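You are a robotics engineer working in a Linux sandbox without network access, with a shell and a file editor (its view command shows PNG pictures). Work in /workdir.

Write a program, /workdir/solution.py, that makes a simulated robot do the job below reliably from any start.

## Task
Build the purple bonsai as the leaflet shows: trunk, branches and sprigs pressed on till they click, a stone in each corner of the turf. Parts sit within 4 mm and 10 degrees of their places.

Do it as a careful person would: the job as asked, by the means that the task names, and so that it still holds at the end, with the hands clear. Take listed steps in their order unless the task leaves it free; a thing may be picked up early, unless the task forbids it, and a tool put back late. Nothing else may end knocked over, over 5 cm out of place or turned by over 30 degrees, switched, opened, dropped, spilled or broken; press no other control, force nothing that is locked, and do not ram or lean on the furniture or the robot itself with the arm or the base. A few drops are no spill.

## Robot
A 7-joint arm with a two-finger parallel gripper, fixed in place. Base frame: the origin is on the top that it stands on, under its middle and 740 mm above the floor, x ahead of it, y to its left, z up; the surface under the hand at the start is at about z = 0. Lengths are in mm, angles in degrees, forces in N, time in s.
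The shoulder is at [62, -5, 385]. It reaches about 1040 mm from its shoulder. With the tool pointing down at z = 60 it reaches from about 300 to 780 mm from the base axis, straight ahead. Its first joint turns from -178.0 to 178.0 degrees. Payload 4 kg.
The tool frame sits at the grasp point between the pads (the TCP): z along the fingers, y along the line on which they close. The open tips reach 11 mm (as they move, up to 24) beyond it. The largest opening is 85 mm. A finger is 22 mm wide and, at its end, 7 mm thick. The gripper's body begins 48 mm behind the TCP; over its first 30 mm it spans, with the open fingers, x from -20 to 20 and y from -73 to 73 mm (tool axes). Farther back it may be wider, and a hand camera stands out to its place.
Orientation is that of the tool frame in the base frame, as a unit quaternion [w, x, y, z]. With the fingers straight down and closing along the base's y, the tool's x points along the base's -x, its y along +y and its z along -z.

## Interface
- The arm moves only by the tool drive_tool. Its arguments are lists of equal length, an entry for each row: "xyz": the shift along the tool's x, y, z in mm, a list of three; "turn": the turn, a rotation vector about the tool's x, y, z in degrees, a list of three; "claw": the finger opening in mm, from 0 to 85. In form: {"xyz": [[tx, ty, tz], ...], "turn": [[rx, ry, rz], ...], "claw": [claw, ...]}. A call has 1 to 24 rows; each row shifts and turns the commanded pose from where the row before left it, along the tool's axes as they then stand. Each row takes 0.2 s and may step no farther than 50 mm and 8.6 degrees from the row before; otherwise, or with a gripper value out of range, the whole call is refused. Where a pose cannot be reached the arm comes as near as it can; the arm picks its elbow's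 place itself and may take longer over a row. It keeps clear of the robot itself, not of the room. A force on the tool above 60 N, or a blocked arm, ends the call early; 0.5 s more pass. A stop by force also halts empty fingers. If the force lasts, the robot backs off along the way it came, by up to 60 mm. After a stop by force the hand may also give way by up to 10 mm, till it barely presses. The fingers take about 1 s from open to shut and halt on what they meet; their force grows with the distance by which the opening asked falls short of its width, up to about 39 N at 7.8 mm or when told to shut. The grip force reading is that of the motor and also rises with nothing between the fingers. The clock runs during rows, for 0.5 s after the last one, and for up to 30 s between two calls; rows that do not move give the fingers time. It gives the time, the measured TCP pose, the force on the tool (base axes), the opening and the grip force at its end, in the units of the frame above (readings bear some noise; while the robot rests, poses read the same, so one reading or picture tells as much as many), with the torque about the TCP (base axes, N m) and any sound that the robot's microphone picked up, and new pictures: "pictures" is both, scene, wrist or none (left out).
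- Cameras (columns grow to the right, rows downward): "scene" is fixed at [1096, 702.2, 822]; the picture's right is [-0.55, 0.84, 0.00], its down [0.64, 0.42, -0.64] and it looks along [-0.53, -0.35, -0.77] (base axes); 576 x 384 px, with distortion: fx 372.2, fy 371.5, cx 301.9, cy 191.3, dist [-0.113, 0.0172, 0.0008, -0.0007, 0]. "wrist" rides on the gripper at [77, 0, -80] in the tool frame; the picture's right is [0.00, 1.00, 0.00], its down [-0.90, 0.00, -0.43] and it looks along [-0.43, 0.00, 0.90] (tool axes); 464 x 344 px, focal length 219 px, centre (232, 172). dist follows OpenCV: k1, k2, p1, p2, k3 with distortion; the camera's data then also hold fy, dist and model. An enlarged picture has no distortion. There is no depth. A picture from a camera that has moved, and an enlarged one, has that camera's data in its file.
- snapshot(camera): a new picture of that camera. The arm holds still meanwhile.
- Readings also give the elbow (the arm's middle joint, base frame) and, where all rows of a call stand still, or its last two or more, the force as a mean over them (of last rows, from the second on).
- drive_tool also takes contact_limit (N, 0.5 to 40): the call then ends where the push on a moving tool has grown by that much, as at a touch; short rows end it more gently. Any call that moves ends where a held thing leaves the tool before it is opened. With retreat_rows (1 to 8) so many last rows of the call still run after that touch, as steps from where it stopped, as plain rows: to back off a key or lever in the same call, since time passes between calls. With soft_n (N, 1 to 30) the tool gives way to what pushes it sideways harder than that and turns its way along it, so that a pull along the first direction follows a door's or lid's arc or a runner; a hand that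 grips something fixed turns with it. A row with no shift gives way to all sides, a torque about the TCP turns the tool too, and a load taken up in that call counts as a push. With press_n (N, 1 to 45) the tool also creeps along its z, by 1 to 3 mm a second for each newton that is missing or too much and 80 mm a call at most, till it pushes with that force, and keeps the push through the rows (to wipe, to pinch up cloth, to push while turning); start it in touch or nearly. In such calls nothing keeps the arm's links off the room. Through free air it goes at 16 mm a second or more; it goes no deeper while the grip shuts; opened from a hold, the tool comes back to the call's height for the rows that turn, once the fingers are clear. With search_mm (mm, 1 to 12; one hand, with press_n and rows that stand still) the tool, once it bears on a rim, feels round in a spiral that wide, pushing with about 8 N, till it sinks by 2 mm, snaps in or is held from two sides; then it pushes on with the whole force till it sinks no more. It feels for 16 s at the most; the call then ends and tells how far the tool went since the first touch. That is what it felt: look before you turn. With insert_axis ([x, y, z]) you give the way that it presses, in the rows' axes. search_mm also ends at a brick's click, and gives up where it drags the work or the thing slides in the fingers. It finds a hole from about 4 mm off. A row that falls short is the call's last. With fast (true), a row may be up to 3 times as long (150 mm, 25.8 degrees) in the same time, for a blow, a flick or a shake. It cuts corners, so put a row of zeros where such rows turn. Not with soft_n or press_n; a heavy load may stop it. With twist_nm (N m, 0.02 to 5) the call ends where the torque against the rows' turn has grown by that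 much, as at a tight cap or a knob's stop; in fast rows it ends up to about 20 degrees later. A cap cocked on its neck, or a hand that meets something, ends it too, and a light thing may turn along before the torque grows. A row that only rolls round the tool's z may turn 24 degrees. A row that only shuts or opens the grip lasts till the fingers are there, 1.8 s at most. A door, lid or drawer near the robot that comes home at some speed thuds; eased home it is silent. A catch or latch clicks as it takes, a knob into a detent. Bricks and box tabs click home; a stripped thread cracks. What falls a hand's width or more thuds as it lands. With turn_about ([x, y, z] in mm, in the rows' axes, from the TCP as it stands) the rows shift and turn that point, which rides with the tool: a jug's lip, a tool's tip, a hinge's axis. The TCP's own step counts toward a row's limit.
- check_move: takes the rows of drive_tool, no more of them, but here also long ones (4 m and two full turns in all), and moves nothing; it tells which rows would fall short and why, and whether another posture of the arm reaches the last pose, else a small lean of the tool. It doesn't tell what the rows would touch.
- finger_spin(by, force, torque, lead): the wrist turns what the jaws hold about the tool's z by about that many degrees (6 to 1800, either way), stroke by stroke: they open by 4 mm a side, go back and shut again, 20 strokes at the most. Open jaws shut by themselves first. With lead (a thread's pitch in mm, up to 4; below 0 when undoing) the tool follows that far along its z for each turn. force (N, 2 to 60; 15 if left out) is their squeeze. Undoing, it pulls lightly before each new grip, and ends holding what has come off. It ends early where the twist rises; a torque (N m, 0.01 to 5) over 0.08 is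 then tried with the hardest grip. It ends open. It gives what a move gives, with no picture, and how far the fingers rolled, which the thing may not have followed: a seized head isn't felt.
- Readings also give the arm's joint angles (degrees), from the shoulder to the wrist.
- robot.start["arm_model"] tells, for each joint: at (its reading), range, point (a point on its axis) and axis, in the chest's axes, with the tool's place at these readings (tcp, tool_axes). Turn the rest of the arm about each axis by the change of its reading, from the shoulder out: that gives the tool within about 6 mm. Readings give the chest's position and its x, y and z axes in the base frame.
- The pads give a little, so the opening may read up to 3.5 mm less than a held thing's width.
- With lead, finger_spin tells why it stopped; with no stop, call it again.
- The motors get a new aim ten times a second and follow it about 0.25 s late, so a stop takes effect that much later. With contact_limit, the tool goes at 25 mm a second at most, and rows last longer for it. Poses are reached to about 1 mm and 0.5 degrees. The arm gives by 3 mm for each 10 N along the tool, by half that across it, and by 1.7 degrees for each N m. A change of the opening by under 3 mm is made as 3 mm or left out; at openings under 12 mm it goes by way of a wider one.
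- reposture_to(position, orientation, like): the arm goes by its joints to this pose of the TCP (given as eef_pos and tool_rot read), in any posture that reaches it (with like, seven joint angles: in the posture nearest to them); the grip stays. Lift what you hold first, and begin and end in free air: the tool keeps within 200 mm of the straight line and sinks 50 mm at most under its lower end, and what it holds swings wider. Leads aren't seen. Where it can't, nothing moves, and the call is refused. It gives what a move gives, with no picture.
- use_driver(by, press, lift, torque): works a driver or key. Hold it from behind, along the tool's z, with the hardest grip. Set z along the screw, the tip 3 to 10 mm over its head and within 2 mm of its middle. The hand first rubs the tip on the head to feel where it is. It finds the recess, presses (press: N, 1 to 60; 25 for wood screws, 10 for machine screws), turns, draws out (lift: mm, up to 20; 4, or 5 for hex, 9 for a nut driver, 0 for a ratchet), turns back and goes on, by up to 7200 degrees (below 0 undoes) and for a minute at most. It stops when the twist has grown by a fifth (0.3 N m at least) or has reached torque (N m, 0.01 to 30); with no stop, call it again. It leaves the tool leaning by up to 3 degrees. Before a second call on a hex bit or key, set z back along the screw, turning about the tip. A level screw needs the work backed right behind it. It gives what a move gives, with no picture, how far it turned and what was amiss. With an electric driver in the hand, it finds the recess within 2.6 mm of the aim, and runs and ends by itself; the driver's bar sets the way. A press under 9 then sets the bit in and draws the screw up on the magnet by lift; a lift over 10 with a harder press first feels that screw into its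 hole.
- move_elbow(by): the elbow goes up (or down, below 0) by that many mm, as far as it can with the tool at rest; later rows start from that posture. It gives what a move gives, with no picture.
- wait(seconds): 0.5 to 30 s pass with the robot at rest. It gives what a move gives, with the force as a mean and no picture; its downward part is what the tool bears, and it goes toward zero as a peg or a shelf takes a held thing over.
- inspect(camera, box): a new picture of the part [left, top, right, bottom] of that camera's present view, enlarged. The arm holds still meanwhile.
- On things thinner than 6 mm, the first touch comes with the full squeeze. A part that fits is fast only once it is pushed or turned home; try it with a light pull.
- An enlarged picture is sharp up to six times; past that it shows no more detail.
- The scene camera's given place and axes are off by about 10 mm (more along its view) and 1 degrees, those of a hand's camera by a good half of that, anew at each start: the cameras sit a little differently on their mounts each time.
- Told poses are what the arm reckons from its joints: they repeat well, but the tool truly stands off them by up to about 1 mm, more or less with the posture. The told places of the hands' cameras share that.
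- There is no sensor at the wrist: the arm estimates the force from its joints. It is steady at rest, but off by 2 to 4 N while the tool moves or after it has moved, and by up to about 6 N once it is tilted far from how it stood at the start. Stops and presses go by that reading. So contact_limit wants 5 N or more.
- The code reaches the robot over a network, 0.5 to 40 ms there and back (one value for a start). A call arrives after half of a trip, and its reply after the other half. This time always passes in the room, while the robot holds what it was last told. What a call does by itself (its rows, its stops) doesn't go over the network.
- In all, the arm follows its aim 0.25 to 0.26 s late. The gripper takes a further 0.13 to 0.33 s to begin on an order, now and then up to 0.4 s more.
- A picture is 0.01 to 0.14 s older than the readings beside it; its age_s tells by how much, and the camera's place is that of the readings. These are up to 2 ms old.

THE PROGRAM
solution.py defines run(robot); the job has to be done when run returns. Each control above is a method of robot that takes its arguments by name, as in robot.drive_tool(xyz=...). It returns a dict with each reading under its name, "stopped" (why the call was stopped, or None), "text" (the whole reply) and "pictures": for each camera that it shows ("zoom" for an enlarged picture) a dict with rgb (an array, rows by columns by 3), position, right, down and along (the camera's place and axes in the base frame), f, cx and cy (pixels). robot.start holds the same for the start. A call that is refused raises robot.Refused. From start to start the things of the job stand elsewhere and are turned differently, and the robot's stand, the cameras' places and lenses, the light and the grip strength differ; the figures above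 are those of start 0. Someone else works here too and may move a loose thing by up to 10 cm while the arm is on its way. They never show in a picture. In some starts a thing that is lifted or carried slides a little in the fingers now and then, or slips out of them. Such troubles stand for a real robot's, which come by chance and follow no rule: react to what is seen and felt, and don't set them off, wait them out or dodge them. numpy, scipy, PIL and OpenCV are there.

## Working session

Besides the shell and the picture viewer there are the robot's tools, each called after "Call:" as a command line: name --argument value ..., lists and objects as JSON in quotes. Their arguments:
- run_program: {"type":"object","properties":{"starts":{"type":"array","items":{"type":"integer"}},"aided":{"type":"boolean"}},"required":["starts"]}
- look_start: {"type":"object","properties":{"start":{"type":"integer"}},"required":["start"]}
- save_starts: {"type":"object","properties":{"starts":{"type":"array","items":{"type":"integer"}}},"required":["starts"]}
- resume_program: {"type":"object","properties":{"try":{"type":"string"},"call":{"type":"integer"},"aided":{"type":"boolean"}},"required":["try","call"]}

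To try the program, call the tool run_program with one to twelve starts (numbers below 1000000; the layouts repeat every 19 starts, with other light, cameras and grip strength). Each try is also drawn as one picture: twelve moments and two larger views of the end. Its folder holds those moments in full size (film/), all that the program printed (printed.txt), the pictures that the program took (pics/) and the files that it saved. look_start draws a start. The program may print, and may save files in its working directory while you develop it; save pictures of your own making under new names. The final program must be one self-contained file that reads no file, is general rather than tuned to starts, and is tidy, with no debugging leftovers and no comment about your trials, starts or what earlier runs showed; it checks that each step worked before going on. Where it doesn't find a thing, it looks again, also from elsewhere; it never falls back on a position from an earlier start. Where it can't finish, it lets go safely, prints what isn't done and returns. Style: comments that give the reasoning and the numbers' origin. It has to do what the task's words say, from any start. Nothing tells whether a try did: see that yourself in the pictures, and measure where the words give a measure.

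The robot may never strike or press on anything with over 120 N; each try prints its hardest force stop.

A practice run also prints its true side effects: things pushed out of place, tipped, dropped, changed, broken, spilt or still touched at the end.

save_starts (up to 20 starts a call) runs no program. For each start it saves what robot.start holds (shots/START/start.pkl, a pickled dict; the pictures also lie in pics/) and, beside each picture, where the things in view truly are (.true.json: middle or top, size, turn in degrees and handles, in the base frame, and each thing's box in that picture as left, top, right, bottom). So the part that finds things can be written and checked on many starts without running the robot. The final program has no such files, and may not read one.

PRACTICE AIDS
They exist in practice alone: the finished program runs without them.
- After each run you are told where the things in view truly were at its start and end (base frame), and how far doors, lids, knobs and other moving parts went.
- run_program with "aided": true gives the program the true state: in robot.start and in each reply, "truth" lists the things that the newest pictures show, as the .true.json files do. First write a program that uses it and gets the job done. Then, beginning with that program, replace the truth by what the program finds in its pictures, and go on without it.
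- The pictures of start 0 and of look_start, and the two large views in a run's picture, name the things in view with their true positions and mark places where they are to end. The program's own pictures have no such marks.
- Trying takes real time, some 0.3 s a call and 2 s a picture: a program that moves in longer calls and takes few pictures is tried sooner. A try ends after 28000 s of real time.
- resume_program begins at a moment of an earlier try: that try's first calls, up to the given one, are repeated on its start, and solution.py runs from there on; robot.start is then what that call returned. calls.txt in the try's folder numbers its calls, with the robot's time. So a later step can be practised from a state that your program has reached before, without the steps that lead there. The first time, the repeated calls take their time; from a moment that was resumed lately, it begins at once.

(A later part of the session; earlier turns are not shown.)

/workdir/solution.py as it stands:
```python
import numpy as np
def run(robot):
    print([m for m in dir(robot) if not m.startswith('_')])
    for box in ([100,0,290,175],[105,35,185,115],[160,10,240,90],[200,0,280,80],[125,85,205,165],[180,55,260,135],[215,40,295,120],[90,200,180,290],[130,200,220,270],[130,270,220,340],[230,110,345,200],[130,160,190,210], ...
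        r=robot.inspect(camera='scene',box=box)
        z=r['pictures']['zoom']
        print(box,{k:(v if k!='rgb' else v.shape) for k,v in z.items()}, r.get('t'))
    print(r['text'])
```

```bash
cd /workdir; ls runs/002_start5 runs/002_start5/pics; head -c 1200 runs/002_start5/printed.txt; cat runs/002_start5/calls.txt | head -5
cat > mont.py <<'E'
import sys,cv2,numpy as np
def mont(files,out,cols=3,scale=1.0,labels=True):
    ims=[cv2.imread(f) if isinstance(f,str) else f for f in files]
    h=max(i.shape[0] for i in ims); w=max(i.shape[1] for i in ims)
    rows=(len(ims)+cols-1)//cols
    M=np.zeros((rows*h,cols*w,3),np.uint8)
    for k,i in enumerate(ims):
        i=i.copy()
        if labels and isinstance(files[k],str): cv2.putText(i,files[k].split('/')[-1][:-4],(3,14),0,0.5,(0,255,255),1)
        M[k//cols*h:k//cols*h+i.shape[0],k%cols*w:k%cols*w+i.shape[1]]=i
    if scale!=1: M=cv2.resize(M,None,fx=scale,fy=scale,interpolation=cv2.INTER_AREA if scale<1 else cv2.INTER_CUBIC)
    cv2.imwrite(out,M)
if __name__=='__main__':
    mont(sys.argv[4:],sys.argv[1],int(sys.argv[2]),float(sys.argv[3]))
E
python3 mont.py tmp/m.png 3 1 $(ls runs/002_start5/pics/*zoom*.png | head -9); python3 mont.py tmp/m2.png 2 1 $(ls runs/002_start5/pics/*zoom*.png | tail -4)
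```

```text
runs/002_start5:
calls.txt
film
film.png
pics
printed.txt
solution.py

runs/002_start5/pics:
000_scene.json
000_scene.png
000_wrist.json
000_wrist.png
001_zoom.json
001_zoom.png
002_zoom.json
002_zoom.png
003_zoom.json
003_zoom.png
004_zoom.json
004_zoom.png
005_zoom.json
005_zoom.png
006_zoom.json
006_zoom.png
007_zoom.json
007_zoom.png
008_zoom.json
008_zoom.png
009_zoom.json
009_zoom.png
010_zoom.json
010_zoom.png
011_zoom.json
011_zoom.png
012_zoom.json
012_zoom.png
013_zoom.json
013_zoom.png
['Refused', 'start']
[100, 0, 290, 175] {'position': array([1226.4, -118.5,  991.5]), 'right': array([-0.1128,  0.9936,  0.    ]), 'down': array([ 0.8459,  0.096 , -0.5246]), 'along': array([-0.5213, -0.0592, -0.8513]), 'f': 940.5, 'cx': 520.1, 'cy': 417.9, 'age_s': 0.076, 'rgb': (384, 576, 3)} None
[105, 35, 185, 115] {'position': array([1226.4, -118.5,  991.5]), 'right': array([-0.1128,  0.9936,  0.    ]), 'down': array([ 0.8459,  0.096 , -0.5246]), 'along': array([-0.5213, -0.0592, -0.8513]), 'f': 2035.9, 'cx': 1014.4, 'cy': 732.5, 'age_s': 0.049, 'rgb': (384, 576, 3)} None
[160, 10, 240, 90] {'position': array([1226.4, -118.5,  991.5]), 'right': array([-0.1128,  0.9936,  0.    ]), 'down': array([ 0.8459,  0.096 , -0.5246]), 'along': array([-0.5213, -0.0592, -0.8513]), 'f': 2038.2, 'cx': 758.5, 'cy': 845.7, 'age_s': 0.099, 'rgb': (384, 576, 3)} None
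[200, 0, 280, 80] {'position': array([1226.4, -118.5,  991.5]), 'right': array([-0.1128,  0.9936,  0.    ]), 'down': array([ 0.8459,  0.096 , -0.5246]), 'along': array([-0.5213, -0.0592, -0.8513]), 'f': 2046.9, 'cx': 574.9, 'cy': 893.2, 'age_s': 0.072, 'rgb': (384, 576, 3)} None
[125, 85, 205, 165] {'position': array([1226.4, -118.5,1 0.0 s inspect
2 0.1 s inspect
3 0.1 s inspect
4 0.2 s inspect
5 0.2 s inspect
```

View /workdir/tmp/m.png

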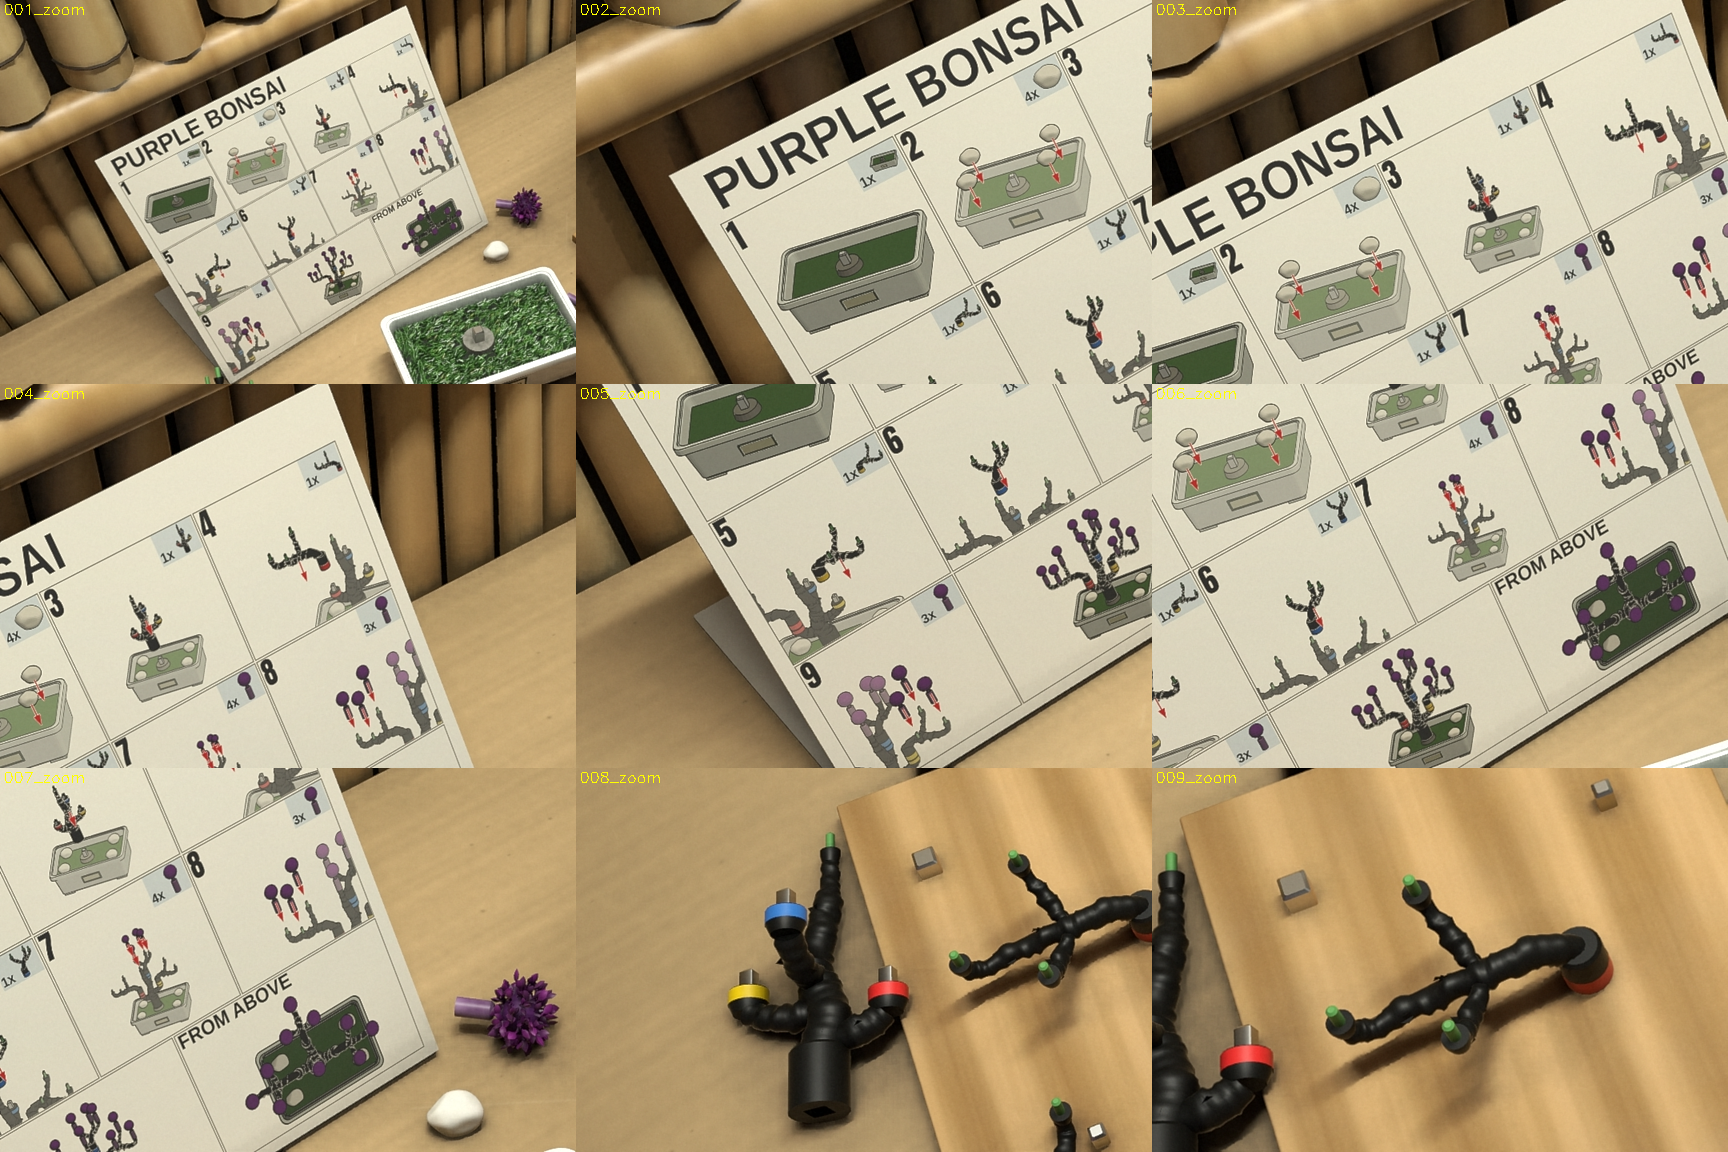

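View /workdir/tmp/m2.png

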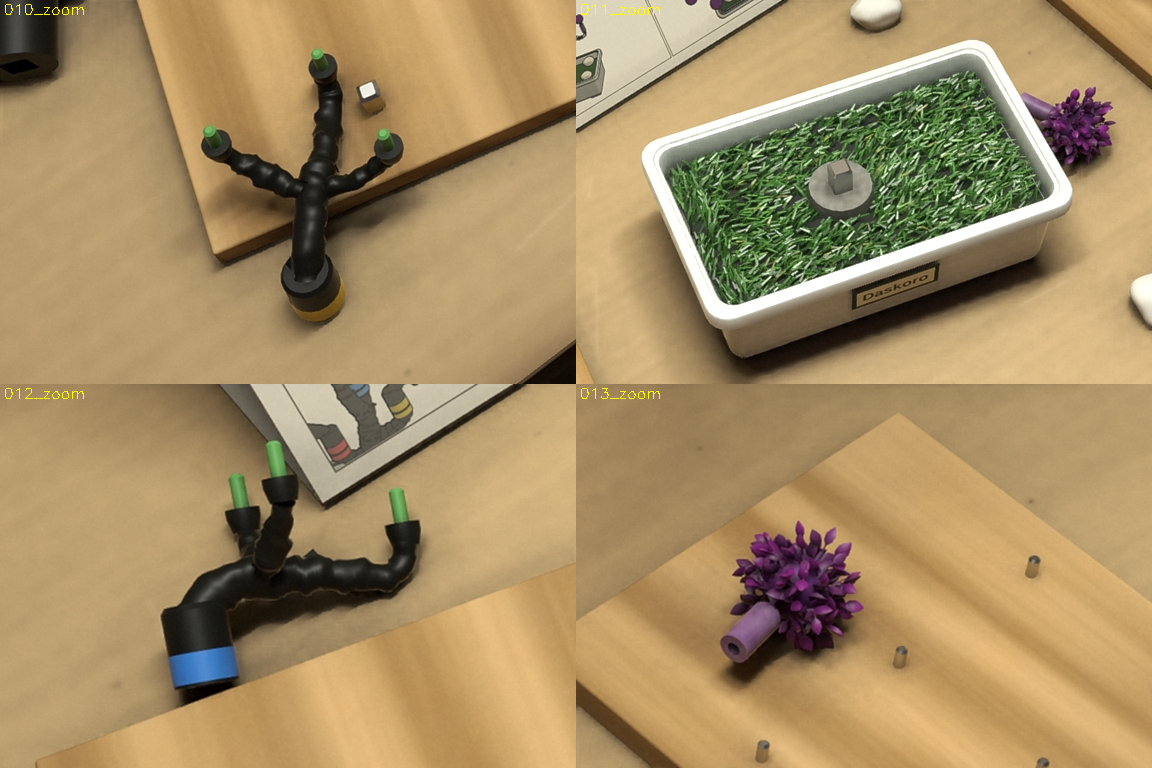

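View /workdir/runs/002_start5/film.png

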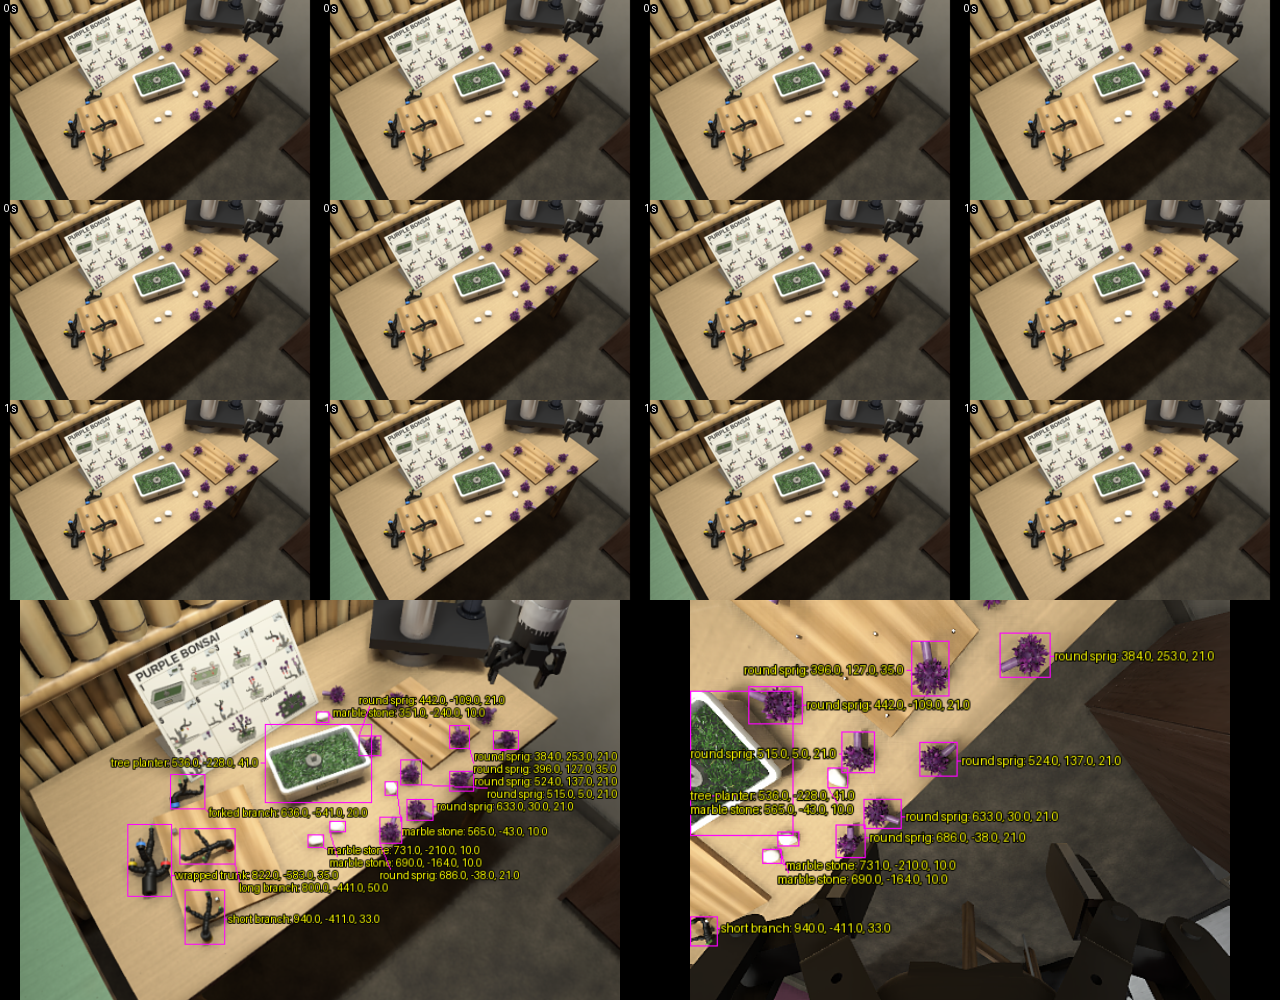

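Call:
save_starts --starts '[19,20,21,22,24,31,37,38,57,1000,1019]'

```text
shots/19: start.pkl, pics/000_scene.true.json, pics/000_wrist.true.json
shots/20: start.pkl, pics/000_scene.true.json, pics/000_wrist.true.json
shots/21: start.pkl, pics/000_scene.true.json, pics/000_wrist.true.json
shots/22: start.pkl, pics/000_scene.true.json, pics/000_wrist.true.json
shots/24: start.pkl, pics/000_scene.true.json, pics/000_wrist.true.json
shots/31: start.pkl, pics/000_scene.true.json, pics/000_wrist.true.json
shots/37: start.pkl, pics/000_scene.true.json, pics/000_wrist.true.json
shots/38: start.pkl, pics/000_scene.true.json, pics/000_wrist.true.json
shots/57: start.pkl, pics/000_scene.true.json, pics/000_wrist.true.json
shots/1000: start.pkl, pics/000_scene.true.json, pics/000_wrist.true.json
shots/1019: start.pkl, pics/000_scene.true.json, pics/000_wrist.true.json
```

```bash
cd /workdir; python3 -c "
import json,pickle
sz={}
for s in [0,19,38,57,1,20,12,31,1000,1019,18,37]:
    d=pickle.load(open(f'shots/{s}/start.pkl','rb'))
    w=d['pictures']['wrist']
    print('--',s,d['eef_pos'],d['joint angles'],d['pictures']['scene']['position'],d['pictures']['scene']['f'], w['position'],w['f'],w['along'],list(w.keys())[7:])
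    T=json.load(open(f'shots/{s}/pics/000_scene.true.json'))['things']
    print('   ',[(t['name'][:4],t['centre'],t['yaw']) for t in T if t['name'][:4] in('tree','wrap')])
for s in range(19):
    for t in json.load(open(f'shots/{s}/pics/000_scene.true.json'))['things']: sz.setdefault(t['name'],set()).add(tuple(t['size']))
print(sz)
"; python3 mont.py tmp/m.png 3 1 shots/{12,13,14,15,16,17,18,37,31}/pics/000_scene.png
```

```text
-- 0 [518.6, -68.4, 335.4] [24.6, 30.7, 52.5, 89.8, -25.3, 72.1, -148.1] [1096.   702.2  822. ] 372.2 [441.7 -67.4 415.2] 219.1 [ 4.305e-01  9.000e-04 -9.027e-01] ['age_s', 'rgb']
    [('tree', [520.0, 240.0, 41.0], 180.0), ('wrap', [884.0, 372.0, 45.0], -109.0)]
-- 19 [282.9, 362.6, 364.4] [55.4, 18.3, -3.9, 92.3, 1.4, 69.4, 120.3] [1145.3  447.3  882.8] 345.4 [205.8 363.6 444.7] 219.1 [ 4.310e-01  3.000e-04 -9.023e-01] ['age_s', 'rgb']
    [('tree', [520.0, 240.0, 41.0], 180.0), ('wrap', [884.0, 372.0, 45.0], -109.0)]
-- 38 [208.8, 501.6, 298.4] [77.2, 33.9, 6.5, 79.8, -4.0, 66.5, 109.8] [1506.3  848.  1461.7] 483.2 [131.  502.2 378.2] 219.1 [ 4.296e-01 -5.000e-04 -9.030e-01] ['age_s', 'rgb']
    [('tree', [520.0, 240.0, 41.0], 180.0), ('wrap', [884.0, 372.0, 45.0], -109.0)]
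-- 57 [172.1, 384.4, 278.0] [66.4, 21.4, -9.6, 106.1, 4.4, 52.9, 102.0] [1191.3  615.7  778. ] 374.3 [ 96.3 383.5 354.7] 219.1 [ 0.4287 -0.0017 -0.9034] ['age_s', 'rgb']
    [('tree', [520.0, 240.0, 41.0], 180.0), ('wrap', [884.0, 372.0, 45.0], -109.0)]
-- 1 [422.9, 341.5, 329.3] [36.8, 29.7, -10.2, 81.7, 5.4, 69.0, 132.4] [1191.9  541.4  932.8] 355.7 [346.8 342.6 409.2] 219.1 [ 4.302e-01 -6.000e-04 -9.027e-01] ['age_s', 'rgb']
    [('tree', [526.0, 234.0, 41.0], -179.0), ('wrap', [986.0, 291.0, 40.0], -41.0)]
-- 20 [537.2, -82.5, 281.7] [17.7, 35.1, 44.6, 90.9, -26.4, 64.9, -147.0] [-162.5  559.5  838.3] 343.5 [459.7 -83.2 361.8] 219.1 [ 0.4309 -0.002  -0.9025] ['age_s', 'rgb']
    [('tree', [526.0, 234.0, 41.0], -179.0), ('wrap', [986.0, 291.0, 40.0], -41.0)]
-- 12 [320.6, 394.0, 313.7] [52.4, 27.0, -5.9, 89.0, 3.0, 64.1, 121.0] [1121.8  655.   961.5] 405.0 [242.5 394.7 393.8] 219.1 [ 4.310e-01  4.000e-04 -9.024e-01] ['age_s', 'rgb']
    [('tree', [520.0, 240.0, 41.0], 180.0), ('wrap', [1027.0, 174.0, 34.0], 2.0)]
-- 31 [294.5, 409.7, 352.7] [56.7, 24.9, -5.0, 84.7, 2.2, 70.5, 118.0] [1213.5  640.2  889.5] 393.1 [218.4 409.5 432.5] 219.1 [ 4.301e-01  7.000e-04 -9.027e-01] ['age_s', 'rgb']
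    [('tree', [520.0, 240.0, 41.0], 180.0), ('wrap', [1027.0, 174.0, 34.0], 2.0)]
-- 1000 [310.5, 444.0, 323.2] [57.8, 31.0, -4.3, 80.2, 2.3, 68.7, 117.4] [1298.2  677.1  779.3] 423.7 [232.8 443.3 403.2] 219.1 [ 4.299e-01  5.000e-04 -9.029e-01] ['age_s', 'rgb']
    [('tree', [520.0, 240.0, 41.0], 180.0), ('wrap', [1027.0, 173.0, 34.0], 2.0)]
-- 1019 [542.5, -28.9, 332.8] [38.1, 47.0, 81.7, 86.4, -46.5, 86.3, -136.4] [1100.3  620.3  977. ] 396.7 [464.4 -28.9 413. ] 219.1 [ 4.314e-01 -3.000e-04 -9.022e-01] ['age_s', 'rgb']
    [('tree', [520.0, 240.0, 41.0], 180.0), ('wrap', [1027.0, 173.0, 34.0], 2.0)]
-- 18 [481.3, 252.2, 363.6] [17.4, 28.5, -21.7, 78.9, 10.5, 74.6, 140.6] [ 309.5 1141.6  934.2] 383.4 [403.2 252.3 443.9] 219.1 [ 0.4314  0.001  -0.9021] ['age_s', 'rgb']
    [('tree', [272.0, 494.0, 41.0], -58.0), ('wrap', [649.0, 669.0, 34.0], -25.0)]
-- 37 [33.7, 496.4, 293.5] [87.1, 31.5, -9.2, 85.6, 5.3, 63.3, 82.6] [ 465.5 1582.4  995.2] 483.2 [-43.  497.8 374. ] 219.1 [ 4.288e-01 -6.000e-04 -9.034e-01] ['age_s', 'rgb']
    [('tree', [272.0, 494.0, 41.0], -58.0), ('wrap', [649.0, 669.0, 34.0], -25.0)]
{'tree planter': {(230.0, 140.0, 82.0)}, 'marble stone': {(36.0, 27.0, 20.0)}, 'wrapped trunk': {(103.0, 71.0, 178.0)}, 'long branch': {(116.0, 80.0, 74.0)}, 'short branch': {(100.0, 80.0, 72.0)}, 'forked branch': {(74.0, 88.0, 74.0)}, 'round sprig': {(44.0, 42.0, 60.0)}}
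```

View /workdir/tmp/m.png

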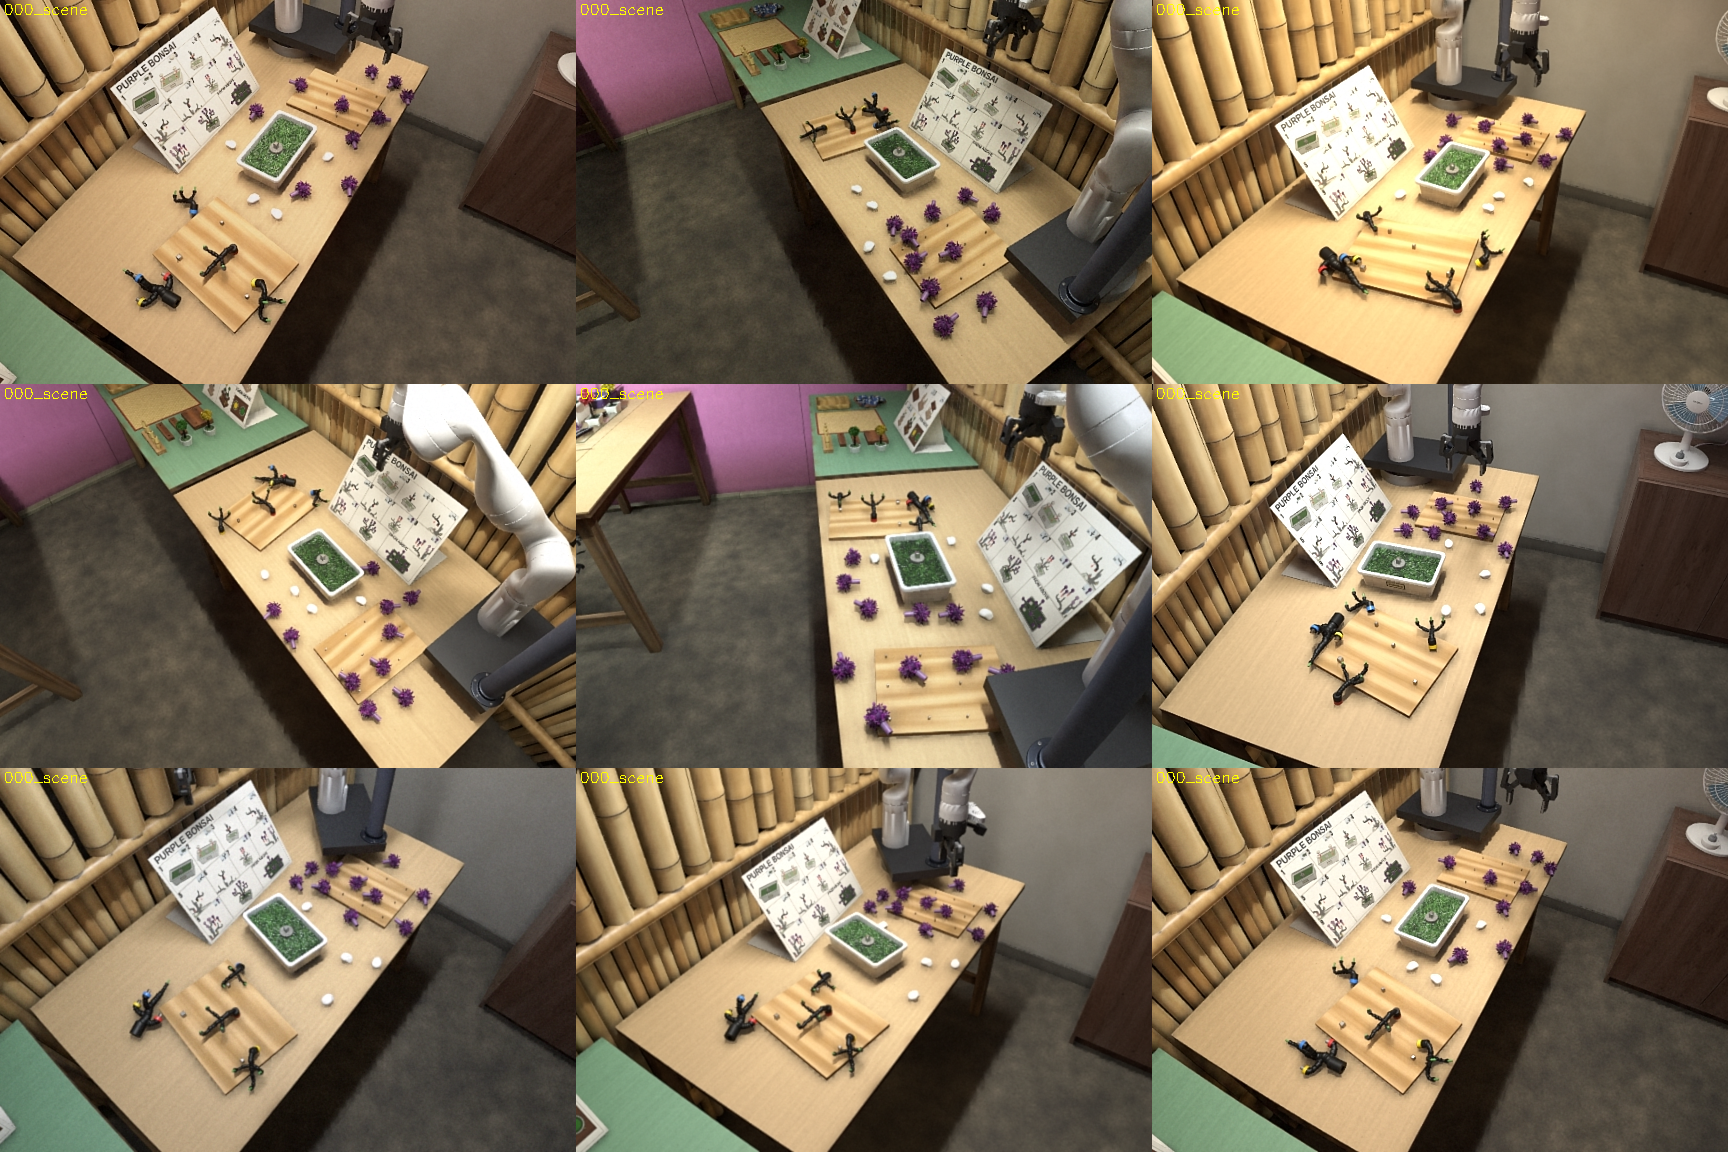

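```bash
mkdir -p /workdir/src /workdir/exp; cd /workdir; cat > src/00_head.py <<'E'
import cv2
import numpy as np
from scipy import ndimage
from scipy.optimize import least_squares
from scipy.spatial import cKDTree
from scipy.spatial.transform import Rotation

# ---------------------------------------------------------------- geometry
# Poses are 4 x 4 matrices, lengths mm, angles degrees unless said otherwise.

EX, EY, UP = np.eye(3)


def unit(v):
    v = np.asarray(v, float)
    return v / np.maximum(np.linalg.norm(v, axis=-1, keepdims=True), 1e-12)


def norm(v):
    return np.linalg.norm(v, axis=-1)


def rot(vector):
    """Rotation matrix of a rotation vector in degrees."""
    return Rotation.from_rotvec(np.radians(vector)).as_matrix()


def rotvec(matrix):
    return np.degrees(Rotation.from_matrix(matrix).as_rotvec())


def pose(place=(0, 0, 0), axes=np.eye(3)):
    place, axes = np.asarray(place, float), np.asarray(axes, float)
    out = np.zeros(np.broadcast_shapes(place.shape[:-1], axes.shape[:-2]) + (4, 4))
    out[..., :3, :3], out[..., :3, 3], out[..., 3, 3] = axes, place, 1
    return out


def inv(T):
    back = np.swapaxes(T[..., :3, :3], -1, -2)
    return pose(-(back @ T[..., :3, 3:])[..., 0], back)


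def apply(T, points):
    """Points (n x 3, or one) carried by a pose or by a stack of poses."""
    points = np.asarray(points, float)
    if points.ndim == 1:
        return T[..., :3, :3] @ points + T[..., :3, 3]
    return points @ np.swapaxes(T[..., :3, :3], -1, -2) + T[..., None, :3, 3]


def shifted(T, by):
    return pose(T[..., :3, 3] + by, T[..., :3, :3])


def nudged(T, six, about=None):
    """T shifted by six[:3] and turned by six[3:] (base axes) about a point, by default its origin."""
    about = T[:3, 3] if about is None else about
    turn = rot(six[3:6])
    return pose(turn @ (T[:3, 3] - about) + about + six[:3], turn @ T[:3, :3])


def frame_zy(z, y):
    """Axes with this z, and y as near to the given one as can be."""
    z = unit(z)
    x = unit(np.cross(y, z))
    return np.stack([x, np.cross(z, x), np.broadcast_to(z, x.shape)], -1)


def heading(azimuth, elevation=0.0):
    a, e = np.broadcast_arrays(np.radians(azimuth), np.radians(elevation))
    return np.stack([np.cos(a) * np.cos(e), np.sin(a) * np.cos(e), np.sin(e)], -1)


def azimuth_of(v):
    return np.degrees(np.arctan2(v[..., 1], v[..., 0]))


def wrap(angle):
    return (angle + 180.0) % 360.0 - 180.0


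def angle_between(a, b):
    return np.degrees(np.arccos(np.clip(np.sum(unit(a) * unit(b), -1), -1, 1)))


def gap(A, B):
    """Distance and angle between two poses."""
    return norm(A[:3, 3] - B[:3, 3]), norm(rotvec(A[:3, :3].T @ B[:3, :3]))


def between(A, B, share):
    turn = rotvec(A[:3, :3].T @ B[:3, :3])
    return pose(A[:3, 3] + share * (B[:3, 3] - A[:3, 3]), A[:3, :3] @ rot(share * turn))


E
cat > src/10_kin.py <<'E'
# ---------------------------------------------------------------- kinematics

def axis_turns(axis, angles):
    """Rotation matrices about one axis for an array of angles."""
    cross = np.cross(np.eye(3), axis)
    a = np.radians(angles)[..., None, None]
    return np.eye(3) + np.sin(a) * cross + (1 - np.cos(a)) * (cross @ cross)


class Kinematics:
    """The arm of robot.start["arm_model"], brought back to its zero posture (straight up)."""

    def __init__(self, start):
        model = start["arm_model"]
        chest = pose(start["chest position"], np.array(start["chest axes"]).T)
        points = apply(chest, model["point"])
        axes = unit(np.array(model["axis"]) @ chest[:3, :3].T)
        tool = chest @ pose(model["tcp"], Rotation.from_matrix(np.array(model["tool_axes"]).T).as_matrix())
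        for j, angle in enumerate(model["at"]):
            turn = rot(-angle * axes[j])
            undo = pose(points[j] - turn @ points[j], turn)
            points[j + 1:], axes[j + 1:] = apply(undo, points[j + 1:]), axes[j + 1:] @ turn.T
            tool = undo @ tool
        self.points, self.axes, self.tool = points, axes, tool
        self.low, self.high = np.array(model["range"], float).T
        self.shoulder = np.array([points[0, 0], points[0, 1], points[1, 2]])
        self.upper, self.fore = points[3, 2] - points[1, 2], points[5, 2] - points[3, 2]
        self.hand = tool[2, 3] - points[5, 2]

    def chain(self, q):
        """Tool poses, joint points and joint axes for postures q (... x 7)."""
        q = np.asarray(q, float)
        R, p = np.eye(3), np.zeros(3)
        points, axes = [], []
        for j in range(7):
            points.append(np.broadcast_to(R @ self.points[j] + p, q.shape[:-1] + (3,)))
            axes.append(np.broadcast_to(R @ self.axes[j], q.shape[:-1] + (3,)))
            R = R @ axis_turns(self.axes[j], q[..., j])
            p = points[-1] - R @ self.points[j]
        return pose(p, R) @ self.tool, np.stack(points, -2), np.stack(axes, -2)

    def forward(self, q):
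        return self.chain(q)[0]

    def refine(self, T, q, rounds=6):
        """The postures nearest to q that reach T (damped Newton), and by how many mm they miss."""
        q = np.array(q, float)
        for step in range(rounds + 1):
            now, points, axes = self.chain(q)
            turn = 0.5 * np.cross(now[..., :3, :3], T[..., :3, :3], axis=-2).sum(-1)
            error = np.concatenate([T[..., :3, 3] - now[..., :3, 3], 300 * turn], -1)  # 300 mm weigh as 1 rad
            if step == rounds:
                return q, norm(error)
            J = np.concatenate([np.cross(axes, now[..., None, :3, 3] - points), 300 * axes], -1)
            Jt = np.swapaxes(J, -1, -2)
            move = (J @ np.linalg.solve(Jt @ J + 100 * np.eye(6), error[..., None]))[..., 0]
            q = np.clip(q + np.clip(np.degrees(move), -15, 15), self.low, self.high)

    def postures(self, T, swivels=(0, -25, 25, -50, 50)):
        """Closed-form postures (poses x swivels*2 x 7) of the arm without its 12 mm link offsets,
        for elbows swung so far from straight up and both wrist flips; NaN where out of reach."""
        reach = T[:, :3, 3] - self.hand * T[:, :3, 2] - self.shoulder
        d = norm(reach)
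        bend = (d ** 2 - self.upper ** 2 - self.fore ** 2) / (2 * self.upper * self.fore)
        q4 = np.arccos(np.where(np.abs(bend) < 1, bend, np.nan))[:, None]
        lift = np.arctan2(self.fore * np.sin(q4), self.upper + self.fore * np.cos(q4))[..., None]
        line = unit(reach)[:, None]
        side = unit(np.cross(UP, line))
        s = np.radians(swivels)[None, :, None]
        hinge = np.cos(s) * side - np.sin(s) * np.cross(line, side)
        upper = np.cos(lift) * line + np.sin(lift) * np.cross(line, hinge)
        elbow = np.stack([np.cross(hinge, upper), hinge, upper], -1)
        # Of the shoulder's two solutions, the one whose first joint faces the wrist.
        sign = np.where(np.sum(upper[..., :2] * line[..., :2], -1) < 0, -1.0, 1.0)
        q1, q2, q3 = self.euler(elbow, sign)
        wrist = np.swapaxes(elbow @ axis_turns(EY, np.degrees(q4)), -1, -2) @ (T[:, None, :3, :3] @ self.tool[:3, :3].T)
        out = []
        for flip in (1.0, -1.0):
            q5, q6, q7 = self.euler(wrist, flip)
            out.append(np.stack([q1, q2, -q3, np.broadcast_to(q4, q1.shape), -q5, q6, -q7], -1))
        return np.degrees(np.concatenate(out, 1))

    @staticmethod
    def euler(R, sign):
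        """Angles of R = Rz Ry Rz, the middle one with the given sign."""
        return (np.arctan2(sign * R[..., 1, 2], sign * R[..., 0, 2]), sign * np.arccos(np.clip(R[..., 2, 2], -1, 1)),
                np.arctan2(sign * R[..., 2, 1], -sign * R[..., 2, 0]))

    def slack(self, q):
        """Degrees left to the nearest joint limit; NaN postures get a large negative value."""
        return np.nan_to_num(np.minimum(q - self.low, self.high - q).min(-1), nan=-999)


E
cat > build.sh <<'E'
#!/bin/bash
# usage: build.sh file... ; concatenates into solution.py
cat "$@" > /workdir/solution.py && python3 -m py_compile /workdir/solution.py
E
chmod +x build.sh
cat src/00_head.py src/10_kin.py > tmp/lib.py; python3 -c "
import sys; sys.path.insert(0,'tmp')
from lib import *
import pickle
np.set_printoptions(precision=2,suppress=True,linewidth=150)
K=Kinematics(pickle.load(open('shots/0/start.pkl','rb')))
print(K.points,K.axes,K.tool,K.upper,K.fore,K.hand)
for s in (1,3,19,37):
    d=pickle.load(open(f'shots/{s}/start.pkl','rb'))
    T=K.forward(d['joint angles']); print(T[:3,3],d['eef_pos'])
    Q=K.postures(T[None])[0]; print(norm(K.forward(Q)[:,:3,3]-T[:3,3])[:3]); q,e=K.refine(T,Q); print(q[0],e[:5],d['joint angles'])
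"
```

```text
[[  60.     -0.12  256.5 ]
 [  59.96   -5.5   384.8 ]
 [  60.01  -11.89  595.24]
 [  60.01   -5.55  805.61]
 [  60.      0.84 1014.  ]
 [  60.06    1.05 1119.91]
 [  60.      1.23 1287.31]] [[ 0.  0.  1.]
 [ 0.  1.  0.]
 [-0. -0. -1.]
 [ 0.  1. -0.]
 [ 0.  0. -1.]
 [ 0.  1. -0.]
 [-0. -0. -1.]] [[  -1.     -0.      0.     59.97]
 [   0.     -1.      0.      1.27]
 [   0.      0.      1.   1429.41]
 [   0.      0.      0.      1.  ]] 420.81337196663384 314.29583146395794 309.500621382133
[422.97 341.42 329.64] [422.9, 341.5, 329.3]
[1.19 8.96 8.97]
[ 43.13  29.12   0.01  81.99   0.    68.81 136.89] [0. 0. 0. 0. 0.] [36.8, 29.7, -10.2, 81.7, 5.4, 69.0, 132.4]
[ 399.89 -368.48  338.3 ] [400.2, -367.6, 338.1]
[1.09 8.88 8.98]
[ -47.45   29.07    0.     80.39   -0.05   70.47 -132.62] [0. 0. 0. 0. 0.] [-45.1, 29.0, 3.8, 80.5, -2.0, 70.5, -131.0]
[283.19 362.29 364.69] [282.9, 362.6, 364.4]
[ 1.23 11.4  11.41]
[ 58.3   18.16   0.03  92.41   0.08  69.39 121.6 ] [0. 0. 0. 0. 0.] [55.4, 18.3, -3.9, 92.3, 1.4, 69.4, 120.3]
[ 33.61 496.38 294.03] [33.7, 496.4, 293.5]
[1.23 8.73 8.81]
[92.87 30.99  0.   85.86 -0.07 63.12 87.11] [0. 0. 0. 0. 0.] [87.1, 31.5, -9.2, 85.6, 5.3, 63.3, 82.6]
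```

```bash
cd /workdir; cat > exp/util.py <<'E'
import pickle, time
np.set_printoptions(precision=1,suppress=True,linewidth=170)
MOUNT = pose([77,0,-80], np.array([[0,1,0],[-0.9026,0,-0.4305],[-0.4305,0,0.9026]]).T)
def tool_of(r):
    w,x,y,z=r['tool_rot']; return pose(r['eef_pos'],Rotation.from_quat([x,y,z,w]).as_matrix())
def quat(T):
    x,y,z,w=Rotation.from_matrix(T[:3,:3]).as_quat(); return [float(w),float(x),float(y),float(z)]
class Dev:
    def __init__(s,robot):
        s.robot=robot; s.K=Kinematics(robot.start); s.r=robot.start; s.log=[]; s.claw=85
    def T(s): return tool_of(s.r)
    def q(s): return np.array(s.r['joint angles'])
    def best(s,T,sw=(0,-20,20,-40,40)):
        Q=s.K.postures(T[None],sw)[0]; Q=Q[s.K.slack(Q)>4]
        if not len(Q): return None
        Q,e=s.K.refine(T,Q); Q=Q[e<1]
        if not len(Q): return None
        return Q[np.argmin((np.abs(Q-s.q())*[1,1,1,1,.5,.5,.3]).sum(1)+np.abs(Q[:,2]))]
    def go(s,T):
        q=s.best(T)
        if q is None: print('no ik'); return False
        t=s.r['t']
        try: s.r=s.robot.reposture_to(position=T[:3,3].tolist(),orientation=quat(T),like=q.tolist())
        except s.robot.Refused as e: print('refused',e); return False
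        print('go',T[:3,3],'err %.2f %.2f'%gap(T,s.T()),'dq',s.q()-q,'dt %.1f'%(s.r['t']-t),s.r['stopped'])
        return True
    def view(s,P,D,az,el,roll=0):
        along=heading(az,-el); right=unit(np.cross(along,UP)) if el<89 else heading(az-90)
        C=pose(np.array(P)-D*along,np.stack([right,np.cross(along,right),along],1)@rot([0,0,roll]))
        return s.go(C@inv(MOUNT))
    def keep(s,p,tag,cam):
        p=dict(p); p.update(tag=tag,tool=s.T(),cam=cam,q=s.q(),grip=s.r['grip_width']); s.log.append(p); return p
    def snap(s,tag,cam='wrist'):
        r=s.robot.snapshot(camera=cam); return s.keep(r['pictures'][cam],tag,cam)
    def zoom(s,tag,P,half,cam='wrist'):
        if cam=='wrist': C=s.T()@MOUNT; f,cx,cy,W,H=219.1,232,172,464,344
        else:
            p=s.robot.start['pictures']['scene']; C=pose(p['position'],np.stack([p['right'],p['down'],p['along']],1)); f,cx,cy,W,H=p['f'],p['cx'],p['cy'],576,384
        c=apply(inv(C),np.array(P,float)); x=c[:2]/c[2]
        if cam=='scene': r2=x@x; x=x*(1+p['dist'][0]*r2+p['dist'][1]*r2*r2)
        u,v=f*x+[cx,cy]; h=f*half/c[2]; w=h*W/H
        r=s.robot.inspect(camera=cam,box=[float(max(u-w,0)),float(max(v-h,0)),float(min(u+w,W)),float(min(v+h,H))])
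        return s.keep(r['pictures']['zoom'],tag,cam)
    def line(s,T,step=30,claw=None,**kw):
        A=s.T(); d,a=gap(A,T); n=int(max(1,np.ceil(d/step),np.ceil(a/8)))
        if claw is not None: s.claw=claw
        xyz=[];turn=[];prev=A
        for k in range(1,n+1):
            B=between(A,T,k/n); D=inv(prev)@B; xyz.append(D[:3,3].tolist()); turn.append(rotvec(D[:3,:3]).tolist()); prev=B
        s.r=s.robot.drive_tool(xyz=xyz,turn=turn,claw=[s.claw]*n,**kw)
        print('line',T[:3,3],'err',s.T()[:3,3]-T[:3,3],'%.2f'%gap(T,s.T())[1],'q',s.q(),'F',s.r['ft_force'],s.r['stopped'])
    def grip(s,w):
        s.claw=w; s.r=s.robot.drive_tool(xyz=[[0,0,0]],turn=[[0,0,0]],claw=[w]); print('grip',w,s.r['grip_width'],s.r['gripper_force'])
    def save(s): pickle.dump(s.log,open('log.pkl','wb'))
E
cat > exp/e1.py <<'E'
def run(robot):
    d=Dev(robot); t0=time.time()
    d.keep(robot.start['pictures']['scene'],'start','scene')
    d.line(shifted(d.T(),[0,200,30])); print(d.r['text'])
    P=[530,240,70]
    for az,el,roll,D in [(20,90,0,300),(110,90,0,300),(-70,90,0,300),(20,60,0,320),(-40,55,0,320),(80,60,0,320),(200,65,0,320),(20,70,0,230)]:
        if d.view(P,D,az,el,roll): d.snap('planter'); d.zoom('planter',P,45)
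    for tag,P,h in (('long',[885,226,50],65),('trunk',[884,372,45],95),('forked',[732,135,23],58),('short',[598,395,26],60)):
        for az,el in [(15,40),(15,65),(-25,45),(55,55),(15,88),(-60,45),(-110,55),(110,70),(190,65)]:
            if tag=='forked' and az==110: continue
            if d.view(P,290,az,el): d.zoom(tag,P,h)
        d.zoom(tag,P,h,'scene')
    d.save(); print(d.r['text']); print(time.time()-t0)
E
./build.sh src/00_head.py src/10_kin.py exp/util.py exp/e1.py
```

```text
(no output)
```

Call:
run_program --starts '[0]' --aided true

```text
start 0: the program ran to its end; ended at 196 s after 64 calls; force stops 0; side effects: none; picture: runs/004_start0/film.png
truly, at the start (base frame, mm): tree planter middle [520.0, 240.0, 41.0], turned 180.0 degrees; marble stone middle [475.0, 112.0, 10.0], turned 51.0 degrees; marble stone middle [510.0, 390.0, 10.0], turned -35.0 degrees; marble stone middle [563.0, 132.0, 10.0], turned 49.0 degrees; marble stone middle [377.0, 359.0, 10.0], turned -33.0 degrees; wrapped trunk middle [884.0, 372.0, 45.0], turned -109.0 degrees; long branch middle [885.0, 226.0, 50.0], turned -174.0 degrees; short branch middle [598.0, 395.0, 26.0], turned -100.0 degrees; forked branch middle [732.0, 135.0, 23.0], turned 127.0 degrees; round sprig middle [43.0, 350.0, 21.0], turned 30.0 degrees; round sprig middle [343.0, 189.0, 21.0], turned 171.0 degrees; round sprig middle [76.0, 444.0, 21.0], turned -176.0 degrees; round sprig middle [358.0, 291.0, 21.0], turned -80.0 degrees; round sprig middle [220.0, 317.0, 44.0], turned 180.0 degrees; round sprig middle [379.0, 436.0, 21.0], turned -139.0 degrees; round sprig middle [263.0, 455.0, 21.0], turned 144.0 degrees
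truly, at the end (base frame, mm): tree planter middle [520.0, 239.0, 41.0], turned 180.0 degrees; marble stone middle [510.0, 390.0, 10.0], turned -35.0 degrees; marble stone middle [377.0, 359.0, 10.0], turned -33.0 degrees; wrapped trunk middle [884.0, 372.0, 45.0], turned -109.0 degrees; long branch middle [885.0, 226.0, 50.0], turned -174.0 degrees; short branch middle [598.0, 395.0, 26.0], turned -100.0 degrees; forked branch middle [732.0, 135.0, 23.0], turned 127.0 degrees; round sprig middle [43.0, 350.0, 21.0], turned 30.0 degrees; round sprig middle [343.0, 189.0, 21.0], turned 171.0 degrees; round sprig middle [76.0, 444.0, 21.0], turned -176.0 degrees; round sprig middle [358.0, 291.0, 21.0], turned -80.0 degrees; round sprig middle [220.0, 317.0, 44.0], turned 180.0 degrees; round sprig middle [379.0, 436.0, 21.0], turned -139.0 degrees; round sprig middle [263.0, 455.0, 21.0], turned 144.0 degrees; round sprig middle [263.0, 209.0, 35.0], turned -34.0 degrees; round sprig middle [340.0, 86.0, 21.0], turned -111.0 degrees
measured one
go [778.9 197.6 202.5] err 0.57 0.31 dq [ 1.   0.   1.3 -0.1  0.9  0.1 -1.7] dt 6.6 None
go [744.2 291.7 155.8] err 0.45 0.24 dq [-0.1 -0.1 -0.2  0.2  0.2  0.  -0.3] dt 5.0 None
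go [807.8 115.7 181.1] err 0.66 0.32 dq [-0.7  0.2 -1.2 -0.2  1.1 -0.4 -0.1] dt 6.5 None
go [844.9 215.3 233.3] err 0.67 0.20 dq [ 0.3  0.1  1.  -0.2 -1.   0.3  0.6] dt 7.1 None
no ik
no ik
no ik
no ik
go [725.6 329.6 136.8] err 0.26 0.27 dq [ 0.5 -0.2  0.9  0.1  0.   0.6 -0.8] dt 6.5 None
go [777.9 343.6 197.5] err 0.37 0.19 dq [ 1.6  0.   2.7 -0.   2.   1.3 -3.8] dt 3.5 None
go [743.2 437.7 150.8] err 0.58 0.24 dq [-0.5 -0.4 -2.3  1.2  2.6 -0.2 -1. ] dt 3.7 None
go [806.8 261.7 176.1] err 0.56 0.29 dq [-0.9 -0.1 -1.9  0.1  1.  -1.5  0.2] dt 6.5 None
go [843.9 361.3 228.3] err 0.09 0.26 dq [ 0.2  0.1  2.9 -0.5 -3.   0.4  0.6] dt 7.9 None
no ik
no ik
no ik
no ik
go [573.6  92.6 114.8] err 0.65 0.52 dq [-0.  -0.2  0.1  0.1  0.2  0.3  0.3] dt 9.7 None
go [625.9 106.6 175.5] err 0.39 0.38 dq [-0.9  0.1 -0.8  0.1  0.3 -0.3  0.5] dt 4.3 None
go [591.2 200.7 128.8] err 0.74 0.14 dq [ 0.3  0.1  0.5 -0.  -0.2  0.4 -0.1] dt 5.0 None
go [654.8  24.7 154.1] err 44.93 23.78 dq [ 11.1  -7.    6.8  14.  -36.6   9.5  21.5] dt 7.6 the arm was blocked (forearm on something outside); the commanded pose is now the measured one
go [691.9 124.3 206.3] err 0.39 0.12 dq [-0.2 -0.  -0.3  0.1  0.4 -0.2 -0.3] dt 4.2 None
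go [654.3 269.5 128.8] err 0.85 0.15 dq [ 0.6 -0.2  2.4  0.1 -2.3 -0.8  0.5] dt 7.6 None
no ik
no ik
go [439.6 352.6 117.8] err 0.27 0.21 dq [ 1.9 -0.   2.3  0.3 -0.1 -2.  -1.8] dt 15.2 None
go [491.9 366.6 178.5] err 0.66 0.36 dq [-0.4  0.1 -0.6  0.2 -0.2  0.8  0.4] dt 3.6 None
go [457.2 460.7 131.8] err 0.56 0.35 dq [ 1.2 -0.1  2.6  0.3 -2.  -1.6  0.9] dt 16.3 None
go [520.8 284.7 157.1] err 0.49 0.37 dq [-1.  -0.2 -1.7  0.1 -0.8  1.3  1.2] dt 9.2 None
go [557.9 384.3 209.3] err 0.60 0.15 dq [-0.3 -0.  -0.3  0.1  0.6 -0.1 -0.5] dt 5.2 None
no ik
no ik
go [630.9 304.7 187.5] err 0.23 0.23 dq [ 1.5 -0.1  3.6 -0.  -2.8 -1.2  1. ] dt 7.8 None
no ik
t: 195.5
eef_pos: [630.9, 304.5, 187.4]
tool_rot: [-0.316, 0.529, 0.756, 0.22]
ft_force: [0.4, 2.2, -3.2]
moment: [0.12, 0.22, 0.03]
grip_width: 85.0
gripper_force: 0.1
joint angles: [10.0, 65.0, 3.6, 54.9, 131.3, -78.1, -59.6]
elbow: [437.0, 61.0, 561.9]
chest position: [-0.0, -0.1, 384.8]
chest axes: [[1.0, 0.0, 0.0], [0.0, 1.0, 0.0], [0.0, 0.0, 1.0]]
hardest press of base, trunk or arm so far: 52 N
stops so far: 2
93.70010781288147
```

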